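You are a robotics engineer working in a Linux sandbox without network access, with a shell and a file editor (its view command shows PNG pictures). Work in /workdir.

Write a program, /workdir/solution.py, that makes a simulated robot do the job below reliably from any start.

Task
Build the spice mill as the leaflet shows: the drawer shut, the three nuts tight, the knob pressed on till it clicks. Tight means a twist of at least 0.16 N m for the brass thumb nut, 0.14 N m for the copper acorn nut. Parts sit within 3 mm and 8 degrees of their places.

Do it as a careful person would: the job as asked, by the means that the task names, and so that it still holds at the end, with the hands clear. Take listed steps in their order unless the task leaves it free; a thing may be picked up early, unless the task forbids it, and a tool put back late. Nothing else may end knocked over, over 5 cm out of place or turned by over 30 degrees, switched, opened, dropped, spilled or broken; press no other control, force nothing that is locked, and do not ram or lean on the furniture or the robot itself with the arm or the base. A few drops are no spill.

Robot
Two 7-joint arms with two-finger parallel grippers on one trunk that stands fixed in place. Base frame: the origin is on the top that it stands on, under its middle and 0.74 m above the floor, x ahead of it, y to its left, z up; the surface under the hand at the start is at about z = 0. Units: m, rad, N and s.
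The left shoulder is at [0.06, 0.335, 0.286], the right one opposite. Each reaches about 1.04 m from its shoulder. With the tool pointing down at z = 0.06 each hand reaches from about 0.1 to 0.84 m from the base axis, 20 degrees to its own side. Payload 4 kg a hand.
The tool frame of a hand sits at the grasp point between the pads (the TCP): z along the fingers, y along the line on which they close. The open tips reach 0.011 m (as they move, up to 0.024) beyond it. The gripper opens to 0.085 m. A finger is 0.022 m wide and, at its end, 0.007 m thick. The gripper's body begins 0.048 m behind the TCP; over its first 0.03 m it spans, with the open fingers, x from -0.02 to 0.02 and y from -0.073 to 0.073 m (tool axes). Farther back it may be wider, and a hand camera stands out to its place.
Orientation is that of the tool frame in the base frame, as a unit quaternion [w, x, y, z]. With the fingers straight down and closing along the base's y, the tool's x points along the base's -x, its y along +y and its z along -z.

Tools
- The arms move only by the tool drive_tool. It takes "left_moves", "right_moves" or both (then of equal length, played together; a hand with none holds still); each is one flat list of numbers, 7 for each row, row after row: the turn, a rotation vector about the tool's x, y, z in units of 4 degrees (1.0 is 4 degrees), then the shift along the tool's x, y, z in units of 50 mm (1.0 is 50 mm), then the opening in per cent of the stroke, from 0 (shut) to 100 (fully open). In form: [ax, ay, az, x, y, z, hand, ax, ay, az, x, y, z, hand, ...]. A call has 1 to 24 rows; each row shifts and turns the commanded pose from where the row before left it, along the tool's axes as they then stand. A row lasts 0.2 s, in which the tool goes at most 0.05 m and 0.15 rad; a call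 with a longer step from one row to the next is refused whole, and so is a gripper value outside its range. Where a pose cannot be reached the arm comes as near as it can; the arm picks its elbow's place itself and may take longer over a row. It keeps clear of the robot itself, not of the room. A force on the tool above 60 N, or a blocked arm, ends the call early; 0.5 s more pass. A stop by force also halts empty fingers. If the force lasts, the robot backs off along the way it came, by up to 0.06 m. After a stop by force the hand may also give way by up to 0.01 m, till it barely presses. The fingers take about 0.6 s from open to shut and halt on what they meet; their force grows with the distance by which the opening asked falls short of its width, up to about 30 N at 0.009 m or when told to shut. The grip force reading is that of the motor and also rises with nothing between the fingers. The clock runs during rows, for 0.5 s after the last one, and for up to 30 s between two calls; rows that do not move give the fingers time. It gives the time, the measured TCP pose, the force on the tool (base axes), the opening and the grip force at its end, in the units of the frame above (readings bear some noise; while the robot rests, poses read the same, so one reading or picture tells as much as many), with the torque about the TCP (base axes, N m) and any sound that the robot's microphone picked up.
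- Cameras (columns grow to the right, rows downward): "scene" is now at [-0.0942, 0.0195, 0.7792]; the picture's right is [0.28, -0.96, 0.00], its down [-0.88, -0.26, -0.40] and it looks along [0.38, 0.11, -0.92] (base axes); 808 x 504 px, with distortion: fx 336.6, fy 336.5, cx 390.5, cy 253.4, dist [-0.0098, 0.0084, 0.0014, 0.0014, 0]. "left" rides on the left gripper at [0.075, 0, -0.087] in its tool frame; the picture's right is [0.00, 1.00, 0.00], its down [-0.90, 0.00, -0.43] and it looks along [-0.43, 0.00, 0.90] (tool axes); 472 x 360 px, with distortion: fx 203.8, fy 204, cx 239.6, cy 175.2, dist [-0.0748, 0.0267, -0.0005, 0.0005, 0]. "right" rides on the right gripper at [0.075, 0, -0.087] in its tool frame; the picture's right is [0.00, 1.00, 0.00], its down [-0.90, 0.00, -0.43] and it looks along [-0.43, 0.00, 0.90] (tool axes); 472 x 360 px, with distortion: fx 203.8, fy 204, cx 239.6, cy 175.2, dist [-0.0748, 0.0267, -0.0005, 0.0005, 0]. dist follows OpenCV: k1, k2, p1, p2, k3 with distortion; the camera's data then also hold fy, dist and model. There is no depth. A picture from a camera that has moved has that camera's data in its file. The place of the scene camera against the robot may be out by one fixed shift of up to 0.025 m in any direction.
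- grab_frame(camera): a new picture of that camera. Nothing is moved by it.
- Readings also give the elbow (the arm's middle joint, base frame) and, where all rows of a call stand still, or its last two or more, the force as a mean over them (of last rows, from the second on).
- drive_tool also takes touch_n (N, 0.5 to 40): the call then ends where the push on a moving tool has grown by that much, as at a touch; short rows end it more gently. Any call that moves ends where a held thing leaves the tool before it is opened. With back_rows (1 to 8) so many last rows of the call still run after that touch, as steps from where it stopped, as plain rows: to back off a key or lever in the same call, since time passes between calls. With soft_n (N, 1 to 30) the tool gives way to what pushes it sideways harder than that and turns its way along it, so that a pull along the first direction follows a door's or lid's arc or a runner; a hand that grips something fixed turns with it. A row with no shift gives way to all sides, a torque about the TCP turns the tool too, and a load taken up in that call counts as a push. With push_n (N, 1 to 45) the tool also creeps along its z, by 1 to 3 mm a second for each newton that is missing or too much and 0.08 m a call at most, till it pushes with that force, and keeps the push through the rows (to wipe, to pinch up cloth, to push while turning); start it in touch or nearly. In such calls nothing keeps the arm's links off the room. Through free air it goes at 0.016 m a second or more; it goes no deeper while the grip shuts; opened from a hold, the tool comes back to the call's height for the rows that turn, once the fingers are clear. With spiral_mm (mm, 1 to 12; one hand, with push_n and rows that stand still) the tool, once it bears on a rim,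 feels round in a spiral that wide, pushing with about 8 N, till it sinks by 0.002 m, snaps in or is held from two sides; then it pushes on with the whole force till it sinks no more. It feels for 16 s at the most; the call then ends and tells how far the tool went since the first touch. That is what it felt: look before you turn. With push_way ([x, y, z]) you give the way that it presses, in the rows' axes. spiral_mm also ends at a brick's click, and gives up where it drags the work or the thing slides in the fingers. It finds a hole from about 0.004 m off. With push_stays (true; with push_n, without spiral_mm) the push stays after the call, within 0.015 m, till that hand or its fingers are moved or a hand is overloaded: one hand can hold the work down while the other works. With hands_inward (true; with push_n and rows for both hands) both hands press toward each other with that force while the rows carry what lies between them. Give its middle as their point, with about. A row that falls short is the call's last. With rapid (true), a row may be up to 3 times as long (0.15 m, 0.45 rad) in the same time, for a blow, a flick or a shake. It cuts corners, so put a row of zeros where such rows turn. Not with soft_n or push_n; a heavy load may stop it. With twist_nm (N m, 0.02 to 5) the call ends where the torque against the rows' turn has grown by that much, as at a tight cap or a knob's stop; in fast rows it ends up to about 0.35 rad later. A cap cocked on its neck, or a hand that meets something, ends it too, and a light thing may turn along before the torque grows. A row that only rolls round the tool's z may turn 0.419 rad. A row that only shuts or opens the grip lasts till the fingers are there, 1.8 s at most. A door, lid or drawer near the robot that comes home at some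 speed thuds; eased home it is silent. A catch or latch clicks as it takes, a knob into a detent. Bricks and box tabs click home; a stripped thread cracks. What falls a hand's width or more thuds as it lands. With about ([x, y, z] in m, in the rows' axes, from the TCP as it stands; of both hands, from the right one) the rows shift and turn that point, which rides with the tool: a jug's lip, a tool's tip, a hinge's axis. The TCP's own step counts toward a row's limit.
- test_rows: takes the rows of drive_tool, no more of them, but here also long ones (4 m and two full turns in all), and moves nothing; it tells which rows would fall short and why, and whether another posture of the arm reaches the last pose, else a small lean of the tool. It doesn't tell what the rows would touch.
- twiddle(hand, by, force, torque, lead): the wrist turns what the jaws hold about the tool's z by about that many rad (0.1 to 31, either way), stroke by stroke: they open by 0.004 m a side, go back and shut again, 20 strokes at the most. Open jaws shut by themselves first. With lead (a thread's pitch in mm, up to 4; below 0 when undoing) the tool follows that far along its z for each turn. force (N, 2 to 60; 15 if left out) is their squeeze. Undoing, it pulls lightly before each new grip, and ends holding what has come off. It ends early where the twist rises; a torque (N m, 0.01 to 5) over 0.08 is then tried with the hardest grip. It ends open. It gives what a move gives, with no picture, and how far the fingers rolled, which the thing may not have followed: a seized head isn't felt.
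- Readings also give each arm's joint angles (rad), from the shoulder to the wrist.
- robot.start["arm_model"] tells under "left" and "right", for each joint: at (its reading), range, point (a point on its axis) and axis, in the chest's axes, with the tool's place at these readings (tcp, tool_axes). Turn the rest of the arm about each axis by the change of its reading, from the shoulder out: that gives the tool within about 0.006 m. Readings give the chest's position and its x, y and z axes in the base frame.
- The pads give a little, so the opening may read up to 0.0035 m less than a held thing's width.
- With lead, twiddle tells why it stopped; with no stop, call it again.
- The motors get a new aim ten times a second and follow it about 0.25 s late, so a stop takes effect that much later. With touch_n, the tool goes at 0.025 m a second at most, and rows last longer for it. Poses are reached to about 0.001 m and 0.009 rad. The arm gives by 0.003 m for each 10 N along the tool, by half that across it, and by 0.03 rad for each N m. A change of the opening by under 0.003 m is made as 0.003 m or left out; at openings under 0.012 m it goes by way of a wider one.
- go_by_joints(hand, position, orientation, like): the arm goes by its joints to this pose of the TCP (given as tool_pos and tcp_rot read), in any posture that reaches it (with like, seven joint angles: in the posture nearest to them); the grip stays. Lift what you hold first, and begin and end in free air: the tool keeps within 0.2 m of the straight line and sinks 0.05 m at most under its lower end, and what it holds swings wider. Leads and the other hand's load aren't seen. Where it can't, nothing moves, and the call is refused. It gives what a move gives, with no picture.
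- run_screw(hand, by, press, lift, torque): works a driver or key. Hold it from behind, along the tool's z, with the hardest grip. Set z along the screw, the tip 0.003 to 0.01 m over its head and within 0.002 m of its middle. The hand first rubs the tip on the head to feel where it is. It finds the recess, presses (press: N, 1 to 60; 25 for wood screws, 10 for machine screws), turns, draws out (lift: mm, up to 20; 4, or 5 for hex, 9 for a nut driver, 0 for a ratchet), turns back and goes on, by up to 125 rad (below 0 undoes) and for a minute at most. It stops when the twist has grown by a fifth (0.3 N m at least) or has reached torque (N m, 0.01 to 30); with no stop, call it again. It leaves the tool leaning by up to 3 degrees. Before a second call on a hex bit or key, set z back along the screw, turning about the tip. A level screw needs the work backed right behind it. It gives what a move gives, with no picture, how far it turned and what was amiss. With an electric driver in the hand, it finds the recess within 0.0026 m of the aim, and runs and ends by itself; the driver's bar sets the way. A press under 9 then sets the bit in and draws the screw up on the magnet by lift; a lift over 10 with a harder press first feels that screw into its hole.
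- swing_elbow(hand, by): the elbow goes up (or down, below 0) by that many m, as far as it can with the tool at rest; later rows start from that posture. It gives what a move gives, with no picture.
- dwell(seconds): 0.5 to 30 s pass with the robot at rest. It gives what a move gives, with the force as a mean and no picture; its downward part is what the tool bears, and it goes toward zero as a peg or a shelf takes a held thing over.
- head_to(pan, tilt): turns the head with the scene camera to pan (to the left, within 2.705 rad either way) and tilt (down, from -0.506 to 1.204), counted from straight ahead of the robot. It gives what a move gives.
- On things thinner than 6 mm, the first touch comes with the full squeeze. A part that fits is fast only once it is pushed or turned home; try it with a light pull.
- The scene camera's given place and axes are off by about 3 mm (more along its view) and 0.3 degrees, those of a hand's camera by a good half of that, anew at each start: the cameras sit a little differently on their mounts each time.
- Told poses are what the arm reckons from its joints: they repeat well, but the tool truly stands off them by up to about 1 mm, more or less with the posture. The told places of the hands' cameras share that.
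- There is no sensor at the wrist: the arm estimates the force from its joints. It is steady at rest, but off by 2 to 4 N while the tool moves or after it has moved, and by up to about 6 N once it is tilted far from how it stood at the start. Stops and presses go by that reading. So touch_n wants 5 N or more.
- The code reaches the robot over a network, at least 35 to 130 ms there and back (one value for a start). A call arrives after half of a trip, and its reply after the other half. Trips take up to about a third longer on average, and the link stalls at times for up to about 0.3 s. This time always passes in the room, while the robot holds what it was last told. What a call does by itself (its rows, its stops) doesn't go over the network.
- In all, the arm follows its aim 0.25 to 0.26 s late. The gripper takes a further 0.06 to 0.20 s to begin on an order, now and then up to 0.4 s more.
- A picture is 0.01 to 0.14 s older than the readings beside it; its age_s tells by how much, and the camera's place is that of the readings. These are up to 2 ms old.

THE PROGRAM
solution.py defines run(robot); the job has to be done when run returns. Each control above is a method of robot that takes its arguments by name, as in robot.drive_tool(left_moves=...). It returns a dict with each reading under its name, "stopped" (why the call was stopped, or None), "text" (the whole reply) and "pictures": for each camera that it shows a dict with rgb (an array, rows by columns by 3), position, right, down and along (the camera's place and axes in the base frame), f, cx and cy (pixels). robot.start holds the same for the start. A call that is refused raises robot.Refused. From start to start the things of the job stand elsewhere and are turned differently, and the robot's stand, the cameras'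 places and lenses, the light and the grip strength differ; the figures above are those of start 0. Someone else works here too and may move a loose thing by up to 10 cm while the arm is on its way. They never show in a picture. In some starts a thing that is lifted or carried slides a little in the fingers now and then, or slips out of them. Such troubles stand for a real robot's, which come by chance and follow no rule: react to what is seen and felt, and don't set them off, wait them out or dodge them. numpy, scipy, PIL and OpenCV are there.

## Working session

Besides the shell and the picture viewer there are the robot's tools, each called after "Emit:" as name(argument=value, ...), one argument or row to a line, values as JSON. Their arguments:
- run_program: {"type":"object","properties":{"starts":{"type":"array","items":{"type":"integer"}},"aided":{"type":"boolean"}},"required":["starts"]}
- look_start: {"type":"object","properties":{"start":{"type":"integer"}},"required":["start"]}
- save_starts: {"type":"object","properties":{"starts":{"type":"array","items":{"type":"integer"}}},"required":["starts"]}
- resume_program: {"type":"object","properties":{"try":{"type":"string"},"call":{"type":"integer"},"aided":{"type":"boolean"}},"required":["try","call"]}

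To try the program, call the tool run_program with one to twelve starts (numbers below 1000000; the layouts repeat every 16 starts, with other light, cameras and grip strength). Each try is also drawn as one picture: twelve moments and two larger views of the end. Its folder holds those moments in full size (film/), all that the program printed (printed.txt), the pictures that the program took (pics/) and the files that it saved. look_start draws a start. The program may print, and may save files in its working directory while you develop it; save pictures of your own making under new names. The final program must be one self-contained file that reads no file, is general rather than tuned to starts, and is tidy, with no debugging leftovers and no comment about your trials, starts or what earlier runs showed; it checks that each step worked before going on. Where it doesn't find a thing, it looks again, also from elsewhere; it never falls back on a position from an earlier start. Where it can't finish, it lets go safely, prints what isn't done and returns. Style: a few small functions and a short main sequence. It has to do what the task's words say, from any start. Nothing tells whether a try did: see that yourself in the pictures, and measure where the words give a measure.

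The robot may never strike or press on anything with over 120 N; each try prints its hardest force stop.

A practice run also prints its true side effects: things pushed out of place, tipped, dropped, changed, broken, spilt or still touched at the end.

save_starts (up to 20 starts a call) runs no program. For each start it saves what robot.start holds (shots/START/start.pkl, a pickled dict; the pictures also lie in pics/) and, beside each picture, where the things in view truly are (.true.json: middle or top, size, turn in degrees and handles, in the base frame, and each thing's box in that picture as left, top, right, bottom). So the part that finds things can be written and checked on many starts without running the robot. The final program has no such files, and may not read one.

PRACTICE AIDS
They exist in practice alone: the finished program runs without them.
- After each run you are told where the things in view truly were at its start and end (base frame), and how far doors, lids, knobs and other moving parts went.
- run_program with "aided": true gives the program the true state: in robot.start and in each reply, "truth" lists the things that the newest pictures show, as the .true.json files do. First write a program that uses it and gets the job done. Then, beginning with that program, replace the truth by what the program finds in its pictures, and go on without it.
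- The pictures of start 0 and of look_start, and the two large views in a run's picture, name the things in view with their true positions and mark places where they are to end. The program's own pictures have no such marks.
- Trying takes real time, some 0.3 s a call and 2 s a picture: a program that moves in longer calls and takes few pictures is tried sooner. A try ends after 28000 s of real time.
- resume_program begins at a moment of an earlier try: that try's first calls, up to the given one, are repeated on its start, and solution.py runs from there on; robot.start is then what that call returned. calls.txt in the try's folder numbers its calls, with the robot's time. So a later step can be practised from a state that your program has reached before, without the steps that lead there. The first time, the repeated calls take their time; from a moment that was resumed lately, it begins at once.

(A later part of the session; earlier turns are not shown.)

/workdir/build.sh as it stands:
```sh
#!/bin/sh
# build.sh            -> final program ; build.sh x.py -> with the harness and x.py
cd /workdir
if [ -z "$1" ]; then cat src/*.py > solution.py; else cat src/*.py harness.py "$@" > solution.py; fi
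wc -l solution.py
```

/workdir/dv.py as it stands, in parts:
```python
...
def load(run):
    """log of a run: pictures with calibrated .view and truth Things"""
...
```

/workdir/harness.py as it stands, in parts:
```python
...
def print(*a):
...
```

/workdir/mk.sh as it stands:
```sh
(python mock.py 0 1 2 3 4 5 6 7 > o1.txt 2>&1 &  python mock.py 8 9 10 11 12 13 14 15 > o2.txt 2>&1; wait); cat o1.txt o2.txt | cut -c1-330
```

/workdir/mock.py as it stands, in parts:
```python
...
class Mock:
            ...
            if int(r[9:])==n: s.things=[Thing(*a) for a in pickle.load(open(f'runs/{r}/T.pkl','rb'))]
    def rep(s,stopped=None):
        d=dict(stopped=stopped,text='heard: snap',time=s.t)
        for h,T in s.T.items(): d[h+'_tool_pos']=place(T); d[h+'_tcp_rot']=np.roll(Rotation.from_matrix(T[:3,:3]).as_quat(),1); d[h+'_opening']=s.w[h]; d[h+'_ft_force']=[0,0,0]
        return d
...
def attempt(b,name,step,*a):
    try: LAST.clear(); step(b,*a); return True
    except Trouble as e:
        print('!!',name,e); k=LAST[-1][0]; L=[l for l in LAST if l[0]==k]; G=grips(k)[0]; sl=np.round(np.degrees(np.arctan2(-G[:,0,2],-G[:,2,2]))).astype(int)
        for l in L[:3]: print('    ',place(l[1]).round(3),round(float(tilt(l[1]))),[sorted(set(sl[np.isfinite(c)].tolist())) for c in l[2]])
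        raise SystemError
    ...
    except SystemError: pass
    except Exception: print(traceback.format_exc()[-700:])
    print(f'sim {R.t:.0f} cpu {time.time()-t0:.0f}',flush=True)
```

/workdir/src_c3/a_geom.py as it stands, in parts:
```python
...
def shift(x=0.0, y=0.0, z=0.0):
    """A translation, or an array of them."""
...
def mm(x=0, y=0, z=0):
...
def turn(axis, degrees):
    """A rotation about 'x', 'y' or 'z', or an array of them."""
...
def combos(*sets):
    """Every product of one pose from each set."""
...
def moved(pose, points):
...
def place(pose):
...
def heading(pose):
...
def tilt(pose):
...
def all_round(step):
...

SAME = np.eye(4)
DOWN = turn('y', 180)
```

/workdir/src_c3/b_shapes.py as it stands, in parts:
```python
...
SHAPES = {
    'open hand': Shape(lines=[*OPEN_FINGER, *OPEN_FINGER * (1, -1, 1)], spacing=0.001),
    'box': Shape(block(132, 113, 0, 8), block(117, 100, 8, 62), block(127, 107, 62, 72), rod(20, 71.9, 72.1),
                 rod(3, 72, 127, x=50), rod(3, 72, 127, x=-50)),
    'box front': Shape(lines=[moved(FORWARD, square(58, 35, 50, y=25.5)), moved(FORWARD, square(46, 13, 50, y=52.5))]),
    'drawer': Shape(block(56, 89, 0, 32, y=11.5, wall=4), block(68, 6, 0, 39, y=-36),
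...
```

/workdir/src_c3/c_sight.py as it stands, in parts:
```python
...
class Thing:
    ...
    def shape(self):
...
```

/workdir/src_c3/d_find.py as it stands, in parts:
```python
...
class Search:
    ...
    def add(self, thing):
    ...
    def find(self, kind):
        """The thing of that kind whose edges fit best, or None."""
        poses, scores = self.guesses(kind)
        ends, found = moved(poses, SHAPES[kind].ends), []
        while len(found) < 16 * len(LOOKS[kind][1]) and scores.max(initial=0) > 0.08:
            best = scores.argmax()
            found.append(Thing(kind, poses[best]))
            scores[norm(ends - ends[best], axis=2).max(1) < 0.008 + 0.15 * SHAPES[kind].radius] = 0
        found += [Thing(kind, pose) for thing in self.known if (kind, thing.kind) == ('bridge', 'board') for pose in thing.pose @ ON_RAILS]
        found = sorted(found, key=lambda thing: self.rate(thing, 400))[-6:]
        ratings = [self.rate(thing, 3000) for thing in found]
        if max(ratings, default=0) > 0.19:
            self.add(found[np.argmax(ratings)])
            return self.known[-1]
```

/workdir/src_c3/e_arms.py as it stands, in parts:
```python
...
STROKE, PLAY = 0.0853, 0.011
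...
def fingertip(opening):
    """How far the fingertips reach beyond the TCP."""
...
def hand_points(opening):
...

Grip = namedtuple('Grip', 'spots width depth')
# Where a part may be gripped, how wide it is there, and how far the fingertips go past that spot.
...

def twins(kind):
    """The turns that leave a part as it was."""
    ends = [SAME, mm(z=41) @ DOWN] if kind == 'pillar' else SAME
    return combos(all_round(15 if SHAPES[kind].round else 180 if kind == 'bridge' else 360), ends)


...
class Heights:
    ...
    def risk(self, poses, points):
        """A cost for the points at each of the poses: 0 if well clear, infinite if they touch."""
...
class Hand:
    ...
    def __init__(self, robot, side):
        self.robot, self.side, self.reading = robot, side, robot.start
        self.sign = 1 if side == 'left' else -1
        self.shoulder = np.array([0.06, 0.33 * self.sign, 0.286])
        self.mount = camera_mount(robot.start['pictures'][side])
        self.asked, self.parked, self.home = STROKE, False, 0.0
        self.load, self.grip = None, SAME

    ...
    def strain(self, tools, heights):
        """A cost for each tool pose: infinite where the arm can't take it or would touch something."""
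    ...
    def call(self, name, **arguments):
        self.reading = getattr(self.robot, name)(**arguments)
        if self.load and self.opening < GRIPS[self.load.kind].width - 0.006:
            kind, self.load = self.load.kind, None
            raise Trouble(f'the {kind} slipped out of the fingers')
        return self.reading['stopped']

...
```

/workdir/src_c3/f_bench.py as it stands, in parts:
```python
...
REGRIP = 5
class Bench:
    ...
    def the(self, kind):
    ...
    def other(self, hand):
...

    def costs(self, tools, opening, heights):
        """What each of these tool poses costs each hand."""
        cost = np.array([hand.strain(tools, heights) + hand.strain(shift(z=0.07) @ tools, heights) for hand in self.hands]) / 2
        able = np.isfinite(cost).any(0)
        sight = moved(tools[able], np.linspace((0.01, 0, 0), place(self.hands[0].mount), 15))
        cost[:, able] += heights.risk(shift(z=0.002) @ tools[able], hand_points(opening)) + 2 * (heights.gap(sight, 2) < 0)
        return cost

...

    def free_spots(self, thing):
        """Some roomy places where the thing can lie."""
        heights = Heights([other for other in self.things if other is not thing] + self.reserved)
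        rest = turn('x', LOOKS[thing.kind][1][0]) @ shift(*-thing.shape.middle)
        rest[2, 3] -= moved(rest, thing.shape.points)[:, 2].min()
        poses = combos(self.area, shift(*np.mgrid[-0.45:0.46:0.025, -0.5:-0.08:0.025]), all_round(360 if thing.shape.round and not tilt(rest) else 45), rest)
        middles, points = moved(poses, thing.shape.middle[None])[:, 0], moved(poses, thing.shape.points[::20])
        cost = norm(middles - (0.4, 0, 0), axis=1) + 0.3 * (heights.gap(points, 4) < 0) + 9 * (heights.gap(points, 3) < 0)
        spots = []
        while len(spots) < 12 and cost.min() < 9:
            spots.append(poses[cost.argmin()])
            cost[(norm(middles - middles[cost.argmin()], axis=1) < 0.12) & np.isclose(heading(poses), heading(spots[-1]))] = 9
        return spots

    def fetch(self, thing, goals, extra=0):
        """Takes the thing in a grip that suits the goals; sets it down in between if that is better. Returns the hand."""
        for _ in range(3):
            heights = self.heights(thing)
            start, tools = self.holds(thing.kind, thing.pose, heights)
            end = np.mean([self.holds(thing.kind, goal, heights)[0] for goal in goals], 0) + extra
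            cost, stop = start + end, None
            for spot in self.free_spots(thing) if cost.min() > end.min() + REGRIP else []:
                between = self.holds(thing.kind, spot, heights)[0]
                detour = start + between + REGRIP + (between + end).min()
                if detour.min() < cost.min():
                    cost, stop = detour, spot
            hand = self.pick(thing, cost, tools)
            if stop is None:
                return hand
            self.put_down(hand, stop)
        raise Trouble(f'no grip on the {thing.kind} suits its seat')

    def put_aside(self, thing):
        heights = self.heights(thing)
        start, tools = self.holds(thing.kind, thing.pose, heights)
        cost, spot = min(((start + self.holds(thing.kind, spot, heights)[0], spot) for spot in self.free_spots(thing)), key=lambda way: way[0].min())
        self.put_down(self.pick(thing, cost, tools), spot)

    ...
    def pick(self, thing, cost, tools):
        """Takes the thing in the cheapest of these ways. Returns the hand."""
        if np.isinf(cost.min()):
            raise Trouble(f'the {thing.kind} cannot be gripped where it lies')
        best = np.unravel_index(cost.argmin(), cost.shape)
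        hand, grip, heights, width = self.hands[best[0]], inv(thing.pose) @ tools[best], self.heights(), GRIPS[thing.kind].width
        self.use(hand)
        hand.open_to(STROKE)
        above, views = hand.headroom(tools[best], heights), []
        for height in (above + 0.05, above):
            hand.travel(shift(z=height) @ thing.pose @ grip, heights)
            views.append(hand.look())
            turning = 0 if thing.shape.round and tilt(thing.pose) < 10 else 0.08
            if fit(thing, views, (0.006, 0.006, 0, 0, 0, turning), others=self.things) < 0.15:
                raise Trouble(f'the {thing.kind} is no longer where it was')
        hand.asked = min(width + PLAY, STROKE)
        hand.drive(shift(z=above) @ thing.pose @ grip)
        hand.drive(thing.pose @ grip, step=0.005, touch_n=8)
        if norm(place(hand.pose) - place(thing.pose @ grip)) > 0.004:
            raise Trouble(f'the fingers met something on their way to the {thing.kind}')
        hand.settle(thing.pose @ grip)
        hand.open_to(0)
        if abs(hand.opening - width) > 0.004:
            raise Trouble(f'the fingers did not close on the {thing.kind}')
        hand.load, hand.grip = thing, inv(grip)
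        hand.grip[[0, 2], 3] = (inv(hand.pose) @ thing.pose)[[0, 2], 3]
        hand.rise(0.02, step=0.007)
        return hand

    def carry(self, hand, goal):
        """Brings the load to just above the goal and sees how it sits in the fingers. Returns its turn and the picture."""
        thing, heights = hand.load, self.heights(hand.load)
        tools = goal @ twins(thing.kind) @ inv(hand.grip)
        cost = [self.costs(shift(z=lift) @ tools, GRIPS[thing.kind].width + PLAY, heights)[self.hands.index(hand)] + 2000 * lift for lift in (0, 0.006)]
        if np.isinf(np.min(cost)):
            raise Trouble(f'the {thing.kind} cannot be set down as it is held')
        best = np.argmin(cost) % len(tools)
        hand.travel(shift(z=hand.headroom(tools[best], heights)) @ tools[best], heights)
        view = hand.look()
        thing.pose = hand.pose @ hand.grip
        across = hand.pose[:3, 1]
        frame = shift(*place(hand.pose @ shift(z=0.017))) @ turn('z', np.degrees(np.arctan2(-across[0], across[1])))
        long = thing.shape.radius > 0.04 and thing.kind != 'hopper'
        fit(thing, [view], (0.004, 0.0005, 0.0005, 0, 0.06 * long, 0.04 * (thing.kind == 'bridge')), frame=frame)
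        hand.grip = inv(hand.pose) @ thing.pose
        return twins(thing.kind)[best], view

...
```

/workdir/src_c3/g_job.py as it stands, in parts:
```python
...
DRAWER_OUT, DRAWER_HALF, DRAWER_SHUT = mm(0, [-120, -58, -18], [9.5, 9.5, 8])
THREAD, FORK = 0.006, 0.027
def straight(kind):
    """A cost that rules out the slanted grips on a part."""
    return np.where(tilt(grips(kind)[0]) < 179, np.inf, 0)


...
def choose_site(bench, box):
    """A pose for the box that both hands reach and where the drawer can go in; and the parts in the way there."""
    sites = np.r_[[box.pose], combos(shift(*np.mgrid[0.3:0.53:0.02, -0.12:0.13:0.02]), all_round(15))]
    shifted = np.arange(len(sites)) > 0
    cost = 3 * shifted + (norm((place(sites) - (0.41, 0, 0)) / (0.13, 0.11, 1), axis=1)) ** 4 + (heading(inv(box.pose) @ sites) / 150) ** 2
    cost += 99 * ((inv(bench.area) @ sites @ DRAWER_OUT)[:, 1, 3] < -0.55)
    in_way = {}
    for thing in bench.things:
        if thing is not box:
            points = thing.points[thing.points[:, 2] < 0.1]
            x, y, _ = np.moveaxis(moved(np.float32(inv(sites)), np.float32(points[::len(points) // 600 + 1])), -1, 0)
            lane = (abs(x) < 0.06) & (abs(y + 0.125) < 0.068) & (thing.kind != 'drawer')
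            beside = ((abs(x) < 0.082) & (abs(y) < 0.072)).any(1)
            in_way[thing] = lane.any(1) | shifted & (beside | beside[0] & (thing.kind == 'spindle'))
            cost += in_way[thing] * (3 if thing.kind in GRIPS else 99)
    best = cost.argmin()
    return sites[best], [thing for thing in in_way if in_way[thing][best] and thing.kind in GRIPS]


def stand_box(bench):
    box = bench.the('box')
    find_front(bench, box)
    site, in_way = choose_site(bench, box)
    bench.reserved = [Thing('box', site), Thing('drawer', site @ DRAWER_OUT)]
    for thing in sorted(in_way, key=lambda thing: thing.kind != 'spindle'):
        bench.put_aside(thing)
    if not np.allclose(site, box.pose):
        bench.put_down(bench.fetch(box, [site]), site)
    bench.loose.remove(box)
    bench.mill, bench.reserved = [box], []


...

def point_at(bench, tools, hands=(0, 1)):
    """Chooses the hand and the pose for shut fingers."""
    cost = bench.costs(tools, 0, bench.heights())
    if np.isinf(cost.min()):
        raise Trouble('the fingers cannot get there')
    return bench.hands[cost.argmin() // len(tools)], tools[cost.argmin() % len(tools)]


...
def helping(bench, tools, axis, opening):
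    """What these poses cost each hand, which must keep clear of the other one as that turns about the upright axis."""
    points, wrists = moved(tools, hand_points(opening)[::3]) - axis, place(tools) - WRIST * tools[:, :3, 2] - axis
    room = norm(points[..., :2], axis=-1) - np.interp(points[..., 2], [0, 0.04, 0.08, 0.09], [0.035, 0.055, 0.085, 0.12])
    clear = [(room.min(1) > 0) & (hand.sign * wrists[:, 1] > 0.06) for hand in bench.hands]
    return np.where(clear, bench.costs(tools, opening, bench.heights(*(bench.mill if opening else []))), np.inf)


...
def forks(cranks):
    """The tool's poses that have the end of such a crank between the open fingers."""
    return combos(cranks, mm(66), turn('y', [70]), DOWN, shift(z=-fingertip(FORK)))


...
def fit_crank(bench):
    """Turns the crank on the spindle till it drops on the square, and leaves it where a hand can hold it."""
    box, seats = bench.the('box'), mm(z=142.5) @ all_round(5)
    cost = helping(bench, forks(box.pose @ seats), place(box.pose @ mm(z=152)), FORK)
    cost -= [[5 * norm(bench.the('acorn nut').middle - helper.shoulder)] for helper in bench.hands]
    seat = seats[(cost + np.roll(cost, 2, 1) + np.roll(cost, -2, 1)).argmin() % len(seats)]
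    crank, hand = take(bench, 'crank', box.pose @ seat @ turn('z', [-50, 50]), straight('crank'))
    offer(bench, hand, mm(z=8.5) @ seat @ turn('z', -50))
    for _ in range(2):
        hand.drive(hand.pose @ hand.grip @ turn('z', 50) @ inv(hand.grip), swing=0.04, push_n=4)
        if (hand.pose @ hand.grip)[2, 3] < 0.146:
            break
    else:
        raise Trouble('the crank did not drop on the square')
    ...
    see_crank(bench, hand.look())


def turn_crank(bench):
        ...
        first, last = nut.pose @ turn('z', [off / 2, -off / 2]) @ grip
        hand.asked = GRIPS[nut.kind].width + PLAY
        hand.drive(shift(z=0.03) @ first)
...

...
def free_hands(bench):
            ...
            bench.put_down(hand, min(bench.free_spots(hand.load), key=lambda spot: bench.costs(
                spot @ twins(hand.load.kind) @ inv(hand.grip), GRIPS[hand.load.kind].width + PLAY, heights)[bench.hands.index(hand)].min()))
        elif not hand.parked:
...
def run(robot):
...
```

```bash
cd /workdir && rm -rf .git; python - <<'E'
import pickle
d=pickle.load(open('shots/0/start.pkl','rb')); print(d['arm_model']['left']['range'])
E
cat > ed.py <<'E'
def sub(f,*pairs):
    f='/workdir/'+f; s=open(f).read()
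    for a,b in zip(pairs[::2],pairs[1::2]):
        assert s.count(a)==1,(s.count(a),a)
        s=s.replace(a,b)
    open(f,'w').write(s)
def between(f,a,b,new):
    """replace from the start of a up to (not including) b"""
    f='/workdir/'+f; s=open(f).read(); assert s.count(a)==1,(s.count(a),a)
    i=s.index(a); j=s.index(b,i+1) if b else len(s)
    open(f,'w').write(s[:i]+new+s[j:])
E
python - <<'E'
from ed import *
between('src/e_arms.py',"Grip = namedtuple","def twins",'''# Where a part may be gripped, how wide it is there, and how far the fingertips go past that spot; the best place first.
GRIPS = {
    'box': [(combos(all_round(180), mm(0, 35.1, 67), all_round(180)), 36.8, 8)],
    'drawer': [(mm(0, -20, 23) @ turn('z', [90, 270]), 56.1, 11)],
    'spindle': [(mm(z=[62, 48, 78, 90]), 9.5, 5), (mm(z=12), 29.5, 7)],
    'ring': [(mm(z=19), 49.3, 5)],
    'hopper': [(mm(z=33), 71, 8)],
    'pillar': [(mm(z=29), 16.3, 12)],
    'bridge': [(mm(z=4), 20.5, 5)],
    'thumb nut': [(mm(z=9), 22.5, 5)],
    'crank': [(mm(z=6) @ all_round(180), 18, 3.5), (combos(mm([30, 48], 0, 5), all_round(180)), 12, 3)],
    'acorn nut': [(mm(z=8), 20.5, 5)],
    'knob': [(mm(z=18), 28.8, 9)],
}
Grips = namedtuple('Grips', 'poses widths costs')


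@lru_cache(None)
def grips(kind):
    """The tool's poses on a part, at all slants that keep the hand itself off the part."""
    part, found = KDTree(SHAPES[kind].points), []
    for rank, (spots, width, depth) in enumerate(GRIPS[kind]):
        body, tip = hand_points(width / 1000 + PLAY), fingertip(width / 1000)
        for spot, slant, shallow in product(spots.reshape(-1, 4, 4), range(-90, 91, 15), (0, 1)):
            pose = spot @ turn('y', slant) @ DOWN @ mm(6 * shallow * np.sign(slant), 0, depth * (1 - 0.3 * shallow)) @ shift(z=-tip)
            if part.query(moved(pose, body[body[:, 2] < tip - 0.04]), distance_upper_bound=0.01)[0].min() > 0.004:
                found.append((pose, width / 1000, 2 * rank + 0.7 * shallow + abs(slant) / 45))
    return Grips(*map(np.array, zip(*found)))


''')
sub('src/e_arms.py',"self.load, self.grip = None, SAME","self.load, self.grip, self.width = None, SAME, 0.0",
"self.opening < GRIPS[self.load.kind].width - 0.006","self.opening < self.width - 0.006")
between('src/f_bench.py',"    def costs(","    def free_spots",'''    def costs(self, tools, openings, heights):
        """What each of these tool poses costs each hand."""
        cost = np.array([hand.strain(tools, heights) + hand.strain(shift(z=0.07) @ tools, heights) for hand in self.hands]) / 2
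        for opening in np.unique(openings):
            able = np.isfinite(cost).any(0) & (openings == opening)
            sight = moved(tools[able], np.linspace((0.01, 0, 0), place(self.hands[0].mount), 15))
            cost[:, able] += heights.risk(shift(z=0.002) @ tools[able], hand_points(opening)) + 2 * (heights.gap(sight, 2) < 0)
        return cost

    def holds(self, kind, pose, heights):
        """For each hand and grip, the cost and the tool's pose of the best way to hold a part at that pose."""
        level = turn('z', -np.degrees(np.arctan2(pose[2, 0], pose[2, 1])) * SHAPES[kind].round)
        tools, count = combos(pose @ level, twins(kind), grips(kind).poses), len(twins(kind))
        cost = self.costs(tools, np.tile(grips(kind).widths, count) + PLAY, heights).reshape(2, count, -1)
        return cost.min(1) + grips(kind).costs / 2, tools[cost.argmin(1) * cost.shape[2] + np.arange(cost.shape[2])]

    def effort(self, thing, *without):
        """What the easiest grip on the thing costs."""
        return self.holds(thing.kind, thing.pose, self.heights(thing, *without))[0].min()

''')
sub('src/f_bench.py','''        for _ in range(3):
            heights = self.heights(thing)
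''','''        for _ in range(3):
            self.make_room(thing)
            heights = self.heights(thing)
''','''    def put_aside(self, thing):
''','''    def make_room(self, thing):
        """Puts a neighbour aside if that leaves no good grip on the thing."""
        effort = self.effort(thing)
        near = [other for other in self.loose if other is not thing and other.kind not in ('box', 'board') and effort > REGRIP
                and norm(other.middle - thing.middle) < other.shape.radius + thing.shape.radius + 0.04]
        efforts = [self.effort(thing, other) + self.effort(other) + REGRIP for other in near]
        if min(efforts, default=np.inf) < effort:
            self.put_aside(near[np.argmin(efforts)])

    def put_aside(self, thing):
''',"self.heights(), GRIPS[thing.kind].width","self.heights(), grips(thing.kind).widths[best[1]]",
"hand.load, hand.grip = thing, inv(grip)","hand.load, hand.grip, hand.width = thing, inv(grip), width",
"GRIPS[thing.kind].width + PLAY, heights)[self","hand.width + PLAY, heights)[self")
sub('src/g_job.py',"hand.asked = GRIPS[nut.kind].width + PLAY","hand.asked = grips(nut.kind).widths[0] + PLAY",
"GRIPS[hand.load.kind].width + PLAY","hand.width + PLAY",
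'''    """A cost that rules out the slanted grips on a part."""
    return np.where(tilt(grips(kind)[0]) < 179, np.inf, 0)''','''    """A cost that rules out all grips but those along the part's axis."""
    return np.where(norm(place(grips(kind).poses @ shift(z=-1))[:, :2], axis=1) < 0.001, 0, np.inf)''',
"return combos(cranks, mm(66), turn('y', [70]), DOWN, shift(z=-fingertip(FORK)))","return combos(cranks, mm(66), turn('y', 70), DOWN, all_round(180), shift(z=-fingertip(FORK)))",
"place(box.pose @ mm(z=152)), FORK)\n","place(box.pose @ mm(z=152)), FORK).reshape(2, len(seats), -1).min(2)\n",
"def point_at(bench, tools, hands=(0, 1)):","def point_at(bench, tools):",
"        bench.put_aside(thing)\n","        bench.make_room(thing)\n        bench.put_aside(thing)\n")
between('src/g_job.py',"    in_way = {}\n","def stand_box",'''    in_way = {}
    for thing in bench.things:
        if thing is not box:
            points = thing.points[thing.points[:, 2] < 0.1]
            x, y, _ = np.moveaxis(moved(np.float32(inv(sites)), np.float32(points[::len(points) // 600 + 1])), -1, 0)
            lane = ((abs(x) < 0.06) & (abs(y + 0.125) < 0.068)).any(1) & (thing.kind != 'drawer')
            gap = np.maximum(abs(x) - 0.066, abs(y) - 0.057).min(1)
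            effort = min(bench.effort(thing), 99) if thing.kind in GRIPS else 99
            leaning = thing.kind == 'spindle' and gap[0] < 0.003
            in_way[thing] = lane | shifted & (leaning | (gap < (0.045 if thing.kind in GRIPS else 0.015)))
            cost += in_way[thing] * (3 + effort / 2) + ~shifted * (gap < 0.06) * effort / 2
    best = cost.argmin()
    return sites[best], [thing for thing in in_way if in_way[thing][best] and thing.kind in GRIPS]


''')
E
sed -i 's/G=grips(k)\[0\]/G=grips(k).poses/' mock.py; time sh mk.sh
```

```text
[[-3.05433, 3.05433], [-2.19911, 2.19911], [-3.05433, 3.05433], [0.03491, 2.53073], [-3.05433, 3.05433], [-2.04204, 2.04204], [-3.05433, 3.05433]]
0 15: ^^^^^^^
  File "/workdir/mock.py", line 49, in attempt
    try: LAST.clear(); step(b,*a); return True
                       ~~~~^^^^^^
  File "/workdir/src/g_job.py", line 52, in stand_box
    bench.put_down(bench.fetch(box, [site]), site)
                   ~~~~~~~~~~~^^^^^^^^^^^^^
  File "/workdir/src/f_bench.py", line 161, in fetch
    hand = self.pick(thing, cost, tools)
  File "/workdir/mock.py", line 39, in pick
    R.width=GRIPS[t.kind].width; h=_pick(b,t,c,tools); print(f"{t.kind[:4]}:{h.side[0]}{c.min():.0f}"+(f"/{180-tilt(h.pose):.0f}°" if tilt(h.pose)<179 else ''),end=' ',flush=True); return h
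            ^^^^^^^^^^^^^^^^^^^
AttributeError: 'list' object has no attribute 'width'

sim 31 cpu 2
1 15: ^^^^^^^
  File "/workdir/mock.py", line 49, in attempt
    try: LAST.clear(); step(b,*a); return True
                       ~~~~^^^^^^
  File "/workdir/src/g_job.py", line 52, in stand_box
    bench.put_down(bench.fetch(box, [site]), site)
                   ~~~~~~~~~~~^^^^^^^^^^^^^
  File "/workdir/src/f_bench.py", line 161, in fetch
    hand = self.pick(thing, cost, tools)
  File "/workdir/mock.py", line 39, in pick
    R.width=GRIPS[t.kind].width; h=_pick(b,t,c,tools); print(f"{t.kind[:4]}:{h.side[0]}{c.min():.0f}"+(f"/{180-tilt(h.pose):.0f}°" if tilt(h.pose)<179 else ''),end=' ',flush=True); return h
            ^^^^^^^^^^^^^^^^^^^
AttributeError: 'list' object has no attribute 'width'

sim 32 cpu 1
2 15: ^^^^^^^
  File "/workdir/mock.py", line 49, in attempt
    try: LAST.clear(); step(b,*a); return True
                       ~~~~^^^^^^
  File "/workdir/src/g_job.py", line 52, in stand_box
    bench.put_down(bench.fetch(box, [site]), site)
                   ~~~~~~~~~~~^^^^^^^^^^^^^
  File "/workdir/src/f_bench.py", line 161, in fetch
    hand = self.pick(thing, cost, tools)
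  File "/workdir/mock.py", line 39, in pick
    R.width=GRIPS[t.kind].width; h=_pick(b,t,c,tools); print(f"{t.kind[:4]}:{h.side[0]}{c.min():.0f}"+(f"/{180-tilt(h.pose):.0f}°" if tilt(h.pose)<179 else ''),end=' ',flush=True); return h
            ^^^^^^^^^^^^^^^^^^^
AttributeError: 'list' object has no attribute 'width'

sim 37 cpu 1
3 15: mock.py", line 49, in attempt
    try: LAST.clear(); step(b,*a); return True
                       ~~~~^^^^^^
  File "/workdir/src/g_job.py", line 50, in stand_box
    bench.put_aside(thing)
    ~~~~~~~~~~~~~~~^^^^^^^
  File "/workdir/src/f_bench.py", line 180, in put_aside
    self.put_down(self.pick(thing, cost, tools), spot)
                  ~~~~~~~~~^^^^^^^^^^^^^^^^^^^^
  File "/workdir/mock.py", line 39, in pick
    R.width=GRIPS[t.kind].width; h=_pick(b,t,c,tools); print(f"{t.kind[:4]}:{h.side[0]}{c.min():.0f}"+(f"/{180-tilt(h.pose):.0f}°" if tilt(h.pose)<179 else ''),end=' ',flush=True); return h
            ^^^^^^^^^^^^^^^^^^^
AttributeError: 'list' object has no attribute 'width'

sim 32 cpu 2
4 15: mock.py", line 49, in attempt
    try: LAST.clear(); step(b,*a); return True
                       ~~~~^^^^^^
  File "/workdir/src/g_job.py", line 50, in stand_box
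    bench.put_aside(thing)
    ~~~~~~~~~~~~~~~^^^^^^^
  File "/workdir/src/f_bench.py", line 180, in put_aside
    self.put_down(self.pick(thing, cost, tools), spot)
                  ~~~~~~~~~^^^^^^^^^^^^^^^^^^^^
  File "/workdir/mock.py", line 39, in pick
    R.width=GRIPS[t.kind].width; h=_pick(b,t,c,tools); print(f"{t.kind[:4]}:{h.side[0]}{c.min():.0f}"+(f"/{180-tilt(h.pose):.0f}°" if tilt(h.pose)<179 else ''),end=' ',flush=True); return h
            ^^^^^^^^^^^^^^^^^^^
AttributeError: 'list' object has no attribute 'width'

sim 41 cpu 2
5 15: ^^^^^^^
  File "/workdir/mock.py", line 49, in attempt
    try: LAST.clear(); step(b,*a); return True
                       ~~~~^^^^^^
  File "/workdir/src/g_job.py", line 52, in stand_box
    bench.put_down(bench.fetch(box, [site]), site)
                   ~~~~~~~~~~~^^^^^^^^^^^^^
  File "/workdir/src/f_bench.py", line 161, in fetch
    hand = self.pick(thing, cost, tools)
  File "/workdir/mock.py", line 39, in pick
    R.width=GRIPS[t.kind].width; h=_pick(b,t,c,tools); print(f"{t.kind[:4]}:{h.side[0]}{c.min():.0f}"+(f"/{180-tilt(h.pose):.0f}°" if tilt(h.pose)<179 else ''),end=' ',flush=True); return h
            ^^^^^^^^^^^^^^^^^^^
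AttributeError: 'list' object has no attribute 'width'

sim 35 cpu 2
6 15: mock.py", line 49, in attempt
    try: LAST.clear(); step(b,*a); return True
                       ~~~~^^^^^^
  File "/workdir/src/g_job.py", line 50, in stand_box
    bench.put_aside(thing)
    ~~~~~~~~~~~~~~~^^^^^^^
  File "/workdir/src/f_bench.py", line 180, in put_aside
    self.put_down(self.pick(thing, cost, tools), spot)
                  ~~~~~~~~~^^^^^^^^^^^^^^^^^^^^
  File "/workdir/mock.py", line 39, in pick
    R.width=GRIPS[t.kind].width; h=_pick(b,t,c,tools); print(f"{t.kind[:4]}:{h.side[0]}{c.min():.0f}"+(f"/{180-tilt(h.pose):.0f}°" if tilt(h.pose)<179 else ''),end=' ',flush=True); return h
            ^^^^^^^^^^^^^^^^^^^
AttributeError: 'list' object has no attribute 'width'

sim 38 cpu 2
7 15: mock.py", line 49, in attempt
    try: LAST.clear(); step(b,*a); return True
                       ~~~~^^^^^^
  File "/workdir/src/g_job.py", line 50, in stand_box
    bench.put_aside(thing)
    ~~~~~~~~~~~~~~~^^^^^^^
  File "/workdir/src/f_bench.py", line 180, in put_aside
    self.put_down(self.pick(thing, cost, tools), spot)
                  ~~~~~~~~~^^^^^^^^^^^^^^^^^^^^
  File "/workdir/mock.py", line 39, in pick
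    R.width=GRIPS[t.kind].width; h=_pick(b,t,c,tools); print(f"{t.kind[:4]}:{h.side[0]}{c.min():.0f}"+(f"/{180-tilt(h.pose):.0f}°" if tilt(h.pose)<179 else ''),end=' ',flush=True); return h
            ^^^^^^^^^^^^^^^^^^^
AttributeError: 'list' object has no attribute 'width'

sim 62 cpu 2
8 15: ^^^^^^^
  File "/workdir/mock.py", line 49, in attempt
    try: LAST.clear(); step(b,*a); return True
                       ~~~~^^^^^^
  File "/workdir/src/g_job.py", line 52, in stand_box
    bench.put_down(bench.fetch(box, [site]), site)
                   ~~~~~~~~~~~^^^^^^^^^^^^^
  File "/workdir/src/f_bench.py", line 161, in fetch
    hand = self.pick(thing, cost, tools)
  File "/workdir/mock.py", line 39, in pick
    R.width=GRIPS[t.kind].width; h=_pick(b,t,c,tools); print(f"{t.kind[:4]}:{h.side[0]}{c.min():.0f}"+(f"/{180-tilt(h.pose):.0f}°" if tilt(h.pose)<179 else ''),end=' ',flush=True); return h
            ^^^^^^^^^^^^^^^^^^^
AttributeError: 'list' object has no attribute 'width'

sim 32 cpu 2
9 15: mock.py", line 49, in attempt
    try: LAST.clear(); step(b,*a); return True
                       ~~~~^^^^^^
  File "/workdir/src/g_job.py", line 50, in stand_box
    bench.put_aside(thing)
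    ~~~~~~~~~~~~~~~^^^^^^^
  File "/workdir/src/f_bench.py", line 180, in put_aside
    self.put_down(self.pick(thing, cost, tools), spot)
                  ~~~~~~~~~^^^^^^^^^^^^^^^^^^^^
  File "/workdir/mock.py", line 39, in pick
    R.width=GRIPS[t.kind].width; h=_pick(b,t,c,tools); print(f"{t.kind[:4]}:{h.side[0]}{c.min():.0f}"+(f"/{180-tilt(h.pose):.0f}°" if tilt(h.pose)<179 else ''),end=' ',flush=True); return h
            ^^^^^^^^^^^^^^^^^^^
AttributeError: 'list' object has no attribute 'width'

sim 34 cpu 2
10 15: ^^^^^^^
  File "/workdir/mock.py", line 49, in attempt
    try: LAST.clear(); step(b,*a); return True
                       ~~~~^^^^^^
  File "/workdir/src/g_job.py", line 52, in stand_box
    bench.put_down(bench.fetch(box, [site]), site)
                   ~~~~~~~~~~~^^^^^^^^^^^^^
  File "/workdir/src/f_bench.py", line 161, in fetch
    hand = self.pick(thing, cost, tools)
  File "/workdir/mock.py", line 39, in pick
    R.width=GRIPS[t.kind].width; h=_pick(b,t,c,tools); print(f"{t.kind[:4]}:{h.side[0]}{c.min():.0f}"+(f"/{180-tilt(h.pose):.0f}°" if tilt(h.pose)<179 else ''),end=' ',flush=True); return h
            ^^^^^^^^^^^^^^^^^^^
AttributeError: 'list' object has no attribute 'width'

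sim 38 cpu 1
11 15: HALF])
                   ~~~~^^^^^^^^^^^^^^^^^^^^^^^^^^^^^^^^^^^^^^^^^^^^^^^^^^^^^^^
  File "/workdir/src/g_job.py", line 89, in take
    return thing, bench.fetch(thing, np.reshape(goals, (-1, 4, 4)), extra)
                  ~~~~~~~~~~~^^^^^^^^^^^^^^^^^^^^^^^^^^^^^^^^^^^^^^^^^^^^^
  File "/workdir/src/f_bench.py", line 161, in fetch
    hand = self.pick(thing, cost, tools)
  File "/workdir/mock.py", line 39, in pick
    R.width=GRIPS[t.kind].width; h=_pick(b,t,c,tools); print(f"{t.kind[:4]}:{h.side[0]}{c.min():.0f}"+(f"/{180-tilt(h.pose):.0f}°" if tilt(h.pose)<179 else ''),end=' ',flush=True); return h
            ^^^^^^^^^^^^^^^^^^^
AttributeError: 'list' object has no attribute 'width'

sim 32 cpu 1
12 15: mock.py", line 49, in attempt
    try: LAST.clear(); step(b,*a); return True
                       ~~~~^^^^^^
  File "/workdir/src/g_job.py", line 50, in stand_box
    bench.put_aside(thing)
    ~~~~~~~~~~~~~~~^^^^^^^
  File "/workdir/src/f_bench.py", line 180, in put_aside
    self.put_down(self.pick(thing, cost, tools), spot)
                  ~~~~~~~~~^^^^^^^^^^^^^^^^^^^^
  File "/workdir/mock.py", line 39, in pick
    R.width=GRIPS[t.kind].width; h=_pick(b,t,c,tools); print(f"{t.kind[:4]}:{h.side[0]}{c.min():.0f}"+(f"/{180-tilt(h.pose):.0f}°" if tilt(h.pose)<179 else ''),end=' ',flush=True); return h
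            ^^^^^^^^^^^^^^^^^^^
AttributeError: 'list' object has no attribute 'width'

sim 56 cpu 2
13 15: mock.py", line 49, in attempt
    try: LAST.clear(); step(b,*a); return True
                       ~~~~^^^^^^
  File "/workdir/src/g_job.py", line 50, in stand_box
    bench.put_aside(thing)
    ~~~~~~~~~~~~~~~^^^^^^^
  File "/workdir/src/f_bench.py", line 180, in put_aside
    self.put_down(self.pick(thing, cost, tools), spot)
                  ~~~~~~~~~^^^^^^^^^^^^^^^^^^^^
  File "/workdir/mock.py", line 39, in pick
    R.width=GRIPS[t.kind].width; h=_pick(b,t,c,tools); print(f"{t.kind[:4]}:{h.side[0]}{c.min():.0f}"+(f"/{180-tilt(h.pose):.0f}°" if tilt(h.pose)<179 else ''),end=' ',flush=True); return h
            ^^^^^^^^^^^^^^^^^^^
AttributeError: 'list' object has no attribute 'width'

sim 37 cpu 2
14 15: HALF])
                   ~~~~^^^^^^^^^^^^^^^^^^^^^^^^^^^^^^^^^^^^^^^^^^^^^^^^^^^^^^^
  File "/workdir/src/g_job.py", line 89, in take
    return thing, bench.fetch(thing, np.reshape(goals, (-1, 4, 4)), extra)
                  ~~~~~~~~~~~^^^^^^^^^^^^^^^^^^^^^^^^^^^^^^^^^^^^^^^^^^^^^
  File "/workdir/src/f_bench.py", line 161, in fetch
    hand = self.pick(thing, cost, tools)
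  File "/workdir/mock.py", line 39, in pick
    R.width=GRIPS[t.kind].width; h=_pick(b,t,c,tools); print(f"{t.kind[:4]}:{h.side[0]}{c.min():.0f}"+(f"/{180-tilt(h.pose):.0f}°" if tilt(h.pose)<179 else ''),end=' ',flush=True); return h
            ^^^^^^^^^^^^^^^^^^^
AttributeError: 'list' object has no attribute 'width'

sim 36 cpu 2
15 15: mock.py", line 49, in attempt
    try: LAST.clear(); step(b,*a); return True
                       ~~~~^^^^^^
  File "/workdir/src/g_job.py", line 50, in stand_box
    bench.put_aside(thing)
    ~~~~~~~~~~~~~~~^^^^^^^
  File "/workdir/src/f_bench.py", line 180, in put_aside
    self.put_down(self.pick(thing, cost, tools), spot)
                  ~~~~~~~~~^^^^^^^^^^^^^^^^^^^^
  File "/workdir/mock.py", line 39, in pick
    R.width=GRIPS[t.kind].width; h=_pick(b,t,c,tools); print(f"{t.kind[:4]}:{h.side[0]}{c.min():.0f}"+(f"/{180-tilt(h.pose):.0f}°" if tilt(h.pose)<179 else ''),end=' ',flush=True); return h
            ^^^^^^^^^^^^^^^^^^^
AttributeError: 'list' object has no attribute 'width'

sim 48 cpu 2
real	0m15.931s
user	0m29.468s
sys	0m1.249s
```

```bash
cd /workdir && sed -i 's/R.width=GRIPS\[t.kind\].width/R.width=grips(t.kind).widths[c.argmin()%c.shape[1]]/; s/print(traceback.format_exc()\[-700:\])/print(traceback.format_exc()[-500:]); break/' mock.py; time sh mk.sh
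```

```text
0 15: box:l0 draw:r8/15° draw:r2 spin:l14/16° !! spindle in the spindle cannot be set down as it is held
     [ 0.124 -0.115  0.015] 96 [[-90, 90], []]
     [ 0.124 -0.115  0.015] 96 [[-90, 90], []]
     [ 0.48  -0.08   0.046] 0 [[-90, -75, -60, -45, -30, -15, 0, 15, 30, 45, 60, 75, 90], [-90, -75, -60, -45, -30, -15, 0, 15, 30, 45, 60, 75]]
sim 226 cpu 4
1 15: box:l0 draw:r1/15° spin:r7/38° ring:r7/30° hopp:r2/15° pill:r3 pill:l3 brid:r3/15° thum:r2 thum:l2 cran:r9 cran:r0 acor:r12/30° acor:r3 knob:l0 sim 1344 cpu 10
2 15: box:r0 draw:l2/15° spin:r18/17° spin:r7/37° ring:r7/30° hopp:r4/15° pill:r3 pill:r3/15° brid:r3/15° thum:r2 thum:l2 cran:l1 acor:r3 knob:l0 sim 1212 cpu 10
3 15: spin:l4/16° draw:r0 ring:r0 box:r0 draw:r1/15° spin:r10/7° ring:r7/30° hopp:r2/15° pill:l5/15° pill:r5/15° brid:l3/15° thum:l2 thum:l2 cran:r1 acor:r3 knob:l7/15° knob:l0 sim 1390 cpu 11
4 15: pill:r0 draw:r2/15° spin:r4/19° ring:r7/30° hopp:l2 pill:l3 pill:r3 brid:r3/15° thum:l2 !! second thumb nut tight the thumb nut cannot be gripped where it lies
     [0.348 0.14  0.001] 0 [[-45, -30, -15, 0, 15, 30], [-45, -30, -15, 0, 15, 30, 45, 60]]
     [0.348 0.14  0.001] 0 [[-45, -30, -15, 0, 15, 30], [-45, -30, -15, 0, 15, 30, 45, 60]]
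     [ 0.263 -0.007  0.121] 0 [[-90, -75, -60, -45, -30, -15, 0, 15, 30, 45, 60, 75], [-90, -75, -60, -45, -30, -15, 0, 15, 30, 45, 60]]
sim 631 cpu 7
5 15: box:r0 draw:l3 spin:r18/8° spin:l8/37° ring:l7/30° hopp:r2/15° pill:r3 pill:r3 brid:l3/15° thum:l2 thum:r2 cran:l1 acor:l8 acor:r3 knob:r0 sim 1297 cpu 9
6 15: spin:l2/2° box:l0 draw:l2 spin:l7/37° ring:r7/30° hopp:l2 pill:r3 pill:l3 brid:r3/15° thum:r2 thum:l2 cran:l1 acor:r3 knob:l0 sim 1275 cpu 9
7 15: spin:l4/8° cran:r0 box:r0 !! drawer in the drawer cannot be gripped where it lies
     [0.34  0.361 0.001] 0 [[0], []]
     [0.34  0.361 0.001] 0 [[0], []]
     [0.196 0.18  0.009] 0 [[], [0]]
sim 166 cpu 3
8 15: box:r0 draw:l8/15° draw:r2/15° spin:r8/22° ring:l7/30° hopp:l2 pill:l3 pill:r3 brid:r3/15° thum:r2 thum:l2 cran:r1 acor:l3 knob:r7/15° knob:r0 sim 1345 cpu 9
9 15: thum:r0 box:r0 draw:l1/15° spin:r16/15° spin:r7/37° ring:r7/30° hopp:r2/15° pill:r3 pill:r3 brid:r3/15° thum:r7 thum:l2 thum:r2 cran:r0 acor:l8 acor:r3 knob:r0 sim 1308 cpu 11
10 15: box:r0 draw:l2 spin:l6/52° ring:l7/30° hopp:l2 pill:l3 pill:r3 brid:r3/15° thum:l7 thum:r2 thum:r8/15° thum:l2 cran:r1 acor:r3 knob:l0 sim 1340 cpu 10
11 15: draw:r2 spin:r7/35° ring:r5/30° hopp:r2/15° pill:r3 pill:r3 brid:l3/15° thum:l13/45° thum:r2 thum:r8/15° thum:l2 cran:r1 acor:l3 knob:r1 sim 1235 cpu 10
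12 15: cran:l0 thum:r0 box:l0 draw:r8/15° draw:r2 spin:l7/36° ring:l7/30° hopp:l2 pill:l3 pill:l5/15° brid:l3/15° thum:r2 thum:r7 thum:l2 cran:l1 acor:l8 acor:r3 knob:l0 sim 1447 cpu 11
13 15: pill:l0 box:r0 draw:r2/15° spin:l7/30° ring:l7/30° hopp:l2 pill:l3 pill:r3 brid:l3/15° thum:r2 thum:l2 cran:r1 acor:l8 acor:r3 knob:l0 sim 1373 cpu 11
14 15: draw:l3 spin:l3/7° ring:l7/30° hopp:r2 pill:r3 pill:l3 brid:l4/15° thum:r2 thum:l4 cran:l7/15° cran:r0 acor:r9/15° acor:r3 knob:r7/15° knob:l0 sim 1352 cpu 11
15 15: cran:l0 box:r0 draw:l2 spin:l12/7° ring:l7/30° hopp:l3/15° pill:r5/15° pill:l3 brid:r3/15° thum:r2 thum:l2 cran:l1 acor:l3 knob:l7/15° knob:r0 sim 1350 cpu 10
real	1m22.604s
user	2m17.373s
sys	0m5.496s
```

```bash
cd /workdir && python - <<'E'
from ed import *
sub('src/f_bench.py','''        level = turn('z', -np.degrees(np.arctan2(pose[2, 0], pose[2, 1])) * SHAPES[kind].round)
        tools, count = combos(pose @ level,''','''        tools, count = combos(pose,''')
sub('src/a_geom.py','''SAME = np''','''def rolled_level(pose):
    """The pose turned about its z till its x is level."""
    return pose @ turn('z', -np.degrees(np.arctan2(pose[2, 0], pose[2, 1])))


SAME = np''')
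sub('src/d_find.py','''            self.add(found[np.argmax(ratings)])
            return self.known[-1]
''','''            thing = found[np.argmax(ratings)]
            thing.pose = rolled_level(thing.pose) if thing.shape.round else thing.pose
            self.add(thing)
            return thing
''')
sub('src/g_job.py',"    cost += 99 * ((inv(bench.area) @ sites @ DRAWER_OUT)[:, 1, 3] < -0.55)\n","    cost += 99 * ((place(inv(bench.area) @ sites @ DRAWER_OUT)[:, 1] < -0.55) | (place(sites @ DRAWER_OUT)[:, 0] < 0.25))\n")
sub('mock.py',"    def rep(s,","        for t in s.things:\n            if t.shape.round: t.pose=rolled_level(t.pose)\n    def rep(s,")
E
cat >> mock.py <<'E'
E
python - <<'E'
import sys; sys.argv=['x']
exec(open('/workdir/mock.py').read())
_h=dv.helping
def helping(b,tools,axis,op):
    c=_h(b,tools,axis,op); print('helping',axis,np.isfinite(c).sum(1),c.min(1),place(b.the('box').pose),heading(b.the('box').pose)); return c
dv.helping=helping
R=Mock(4)
try: run(R)
except SystemError: pass
E
```

```text
spin:r5/36° acor:r0 box:l0 draw:r2/15° spin:r11/22° ring:r7/30° hopp:l2 pill:l5/15° pill:r5/15° brid:r3/15° helping [0.2846 0.0354 0.121 ] [ 9 51] [2.0813 1.2019] [ 0.32 -0.    0.  ] 135.0
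thum:l2 helping [ 0.3554 -0.0354  0.121 ] [16  0] [1.7067    inf] [ 0.32 -0.    0.  ] 135.0
thum:r2 helping [ 0.32  -0.     0.152] [13 13] [4.1755 4.1755] [ 0.32 -0.    0.  ] 135.0
cran:l1 helping [ 0.32  -0.     0.152] [0 2] [   inf 4.2115] [ 0.32 -0.    0.  ] 135.0
acor:l3 knob:l0 
```

```bash
cd /workdir && python - <<'E'
from ed import *
sub('src/g_job.py',"[0, 0.04, 0.08, 0.09], [0.035, 0.055, 0.085, 0.12]","[-0.01, 0, 0.04, 0.08, 0.09], [0, 0.035, 0.055, 0.085, 0.12]")
E
sh mk.sh; ./build.sh /dev/null
```

```text
0 15: box:l0 draw:r8/15° draw:r2 spin:l14/16° ring:l7/30° hopp:l4/15° pill:r3/15° pill:l3 brid:r3/15° thum:r8/15° thum:l2 thum:r2 cran:l0 acor:r8 acor:l3 knob:r0 sim 1440 cpu 11
1 15: box:l0 draw:r1/15° spin:r7/38° ring:r7/30° hopp:r2/15° pill:r3 pill:l3 brid:r3/15° thum:r2 thum:l2 cran:r9 cran:r0 acor:r12/30° acor:r3 knob:l0 sim 1344 cpu 10
2 15: box:r0 draw:l2/15° spin:r18/17° spin:r7/37° ring:r7/30° hopp:r4/15° pill:r3 pill:r3/15° brid:r3/15° thum:r2 thum:l2 cran:l1 acor:r3 knob:l0 sim 1212 cpu 9
3 15: spin:l4/16° ring:r0 brid:r0 box:r0 draw:r1/15° spin:r12/17° ring:l7/30° hopp:r2/15° pill:l3 pill:l3 brid:r3 thum:l2 thum:l2 cran:r1 acor:r3 knob:l7/15° knob:l0 sim 1395 cpu 10
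4 15: spin:r5/36° acor:r0 box:l0 draw:r2/15° spin:r11/22° ring:r7/30° hopp:l2 pill:l5/15° pill:r5/15° brid:r3/15° thum:l2 thum:r2 cran:l1 acor:l3 knob:l0 sim 1355 cpu 10
5 15: box:r0 draw:l3 spin:r18/8° spin:l8/37° ring:l7/30° hopp:r2/15° pill:r3 pill:r3 brid:l3/15° thum:l2 thum:r2 cran:l1 acor:l8 acor:r3 knob:r0 sim 1297 cpu 11
6 15: spin:l2/2° brid:r0 box:l0 draw:l2/15° spin:l9/22° ring:r7/30° hopp:l2 pill:r3/15° pill:l3 brid:r3 thum:r3 thum:r2 cran:l1 acor:r3 knob:l0 sim 1343 cpu 10
7 15: spin:l4/8° brid:r0 cran:l0 box:r0 draw:l1/15° spin:l7/22° ring:l7/30° hopp:l3 pill:l3 pill:l3 brid:r3 thum:l3 thum:r2 cran:l1 acor:r3 knob:l0 sim 1408 cpu 12
8 15: box:r0 draw:l8/15° draw:r2/15° spin:r8/22° ring:l7/30° hopp:l2 pill:l3 pill:r3 brid:r3/15° thum:r2 thum:l2 cran:r1 acor:l3 knob:r7/15° knob:r0 sim 1345 cpu 10
9 15: thum:r0 box:r0 draw:l1/15° spin:r16/15° spin:r7/37° ring:r7/30° hopp:r2/15° pill:r3 pill:r3 brid:r3/15° thum:r3 thum:r2 cran:r0 acor:l8 acor:r3 knob:r0 sim 1237 cpu 11
10 15: hopp:r0 draw:l3 spin:l7/52° ring:l7/30° hopp:r2 pill:l3 pill:r3 brid:r3/15° thum:l2 thum:r8/15° thum:r2 cran:r1 acor:r3 knob:l0 sim 1382 cpu 10
11 15: draw:r2 spin:r7/35° ring:r5/30° hopp:r2/15° pill:r3 pill:r3 brid:l3/15° thum:l13/45° thum:r2 thum:r8/15° thum:l2 cran:r1 acor:l3 knob:r1 sim 1234 cpu 9
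12 15: spin:l3/6° thum:r0 box:r0 draw:r8/15° draw:r2 spin:l8/22° ring:l7/30° hopp:l2 pill:r3/15° pill:l5/15° brid:l3/15° thum:l2 thum:r2 cran:r0 acor:l8 acor:r3 knob:l0 sim 1411 cpu 10
13 15: pill:l0 box:r0 draw:r2/15° spin:l7/30° ring:l7/30° hopp:l2 pill:l3 pill:r3 brid:l3/15° thum:r2 thum:l2 cran:r1 acor:l8 acor:r3 knob:l0 sim 1373 cpu 10
14 15: spin:r5/30° box:r0 draw:l3 spin:r7/52° ring:l7/30° hopp:r2 pill:r3 pill:l3 brid:l4/15° thum:r2 thum:l2 cran:r1 acor:r9/15° acor:r3 knob:r7/15° knob:r0 sim 1372 cpu 11
15 15: cran:l0 box:r0 draw:l2 spin:l12/7° ring:l7/30° hopp:l3/15° pill:r5/15° pill:l3 brid:r3/15° thum:r2 thum:l2 cran:l1 acor:l3 knob:l7/15° knob:r0 sim 1350 cpu 10
1314 solution.py
```

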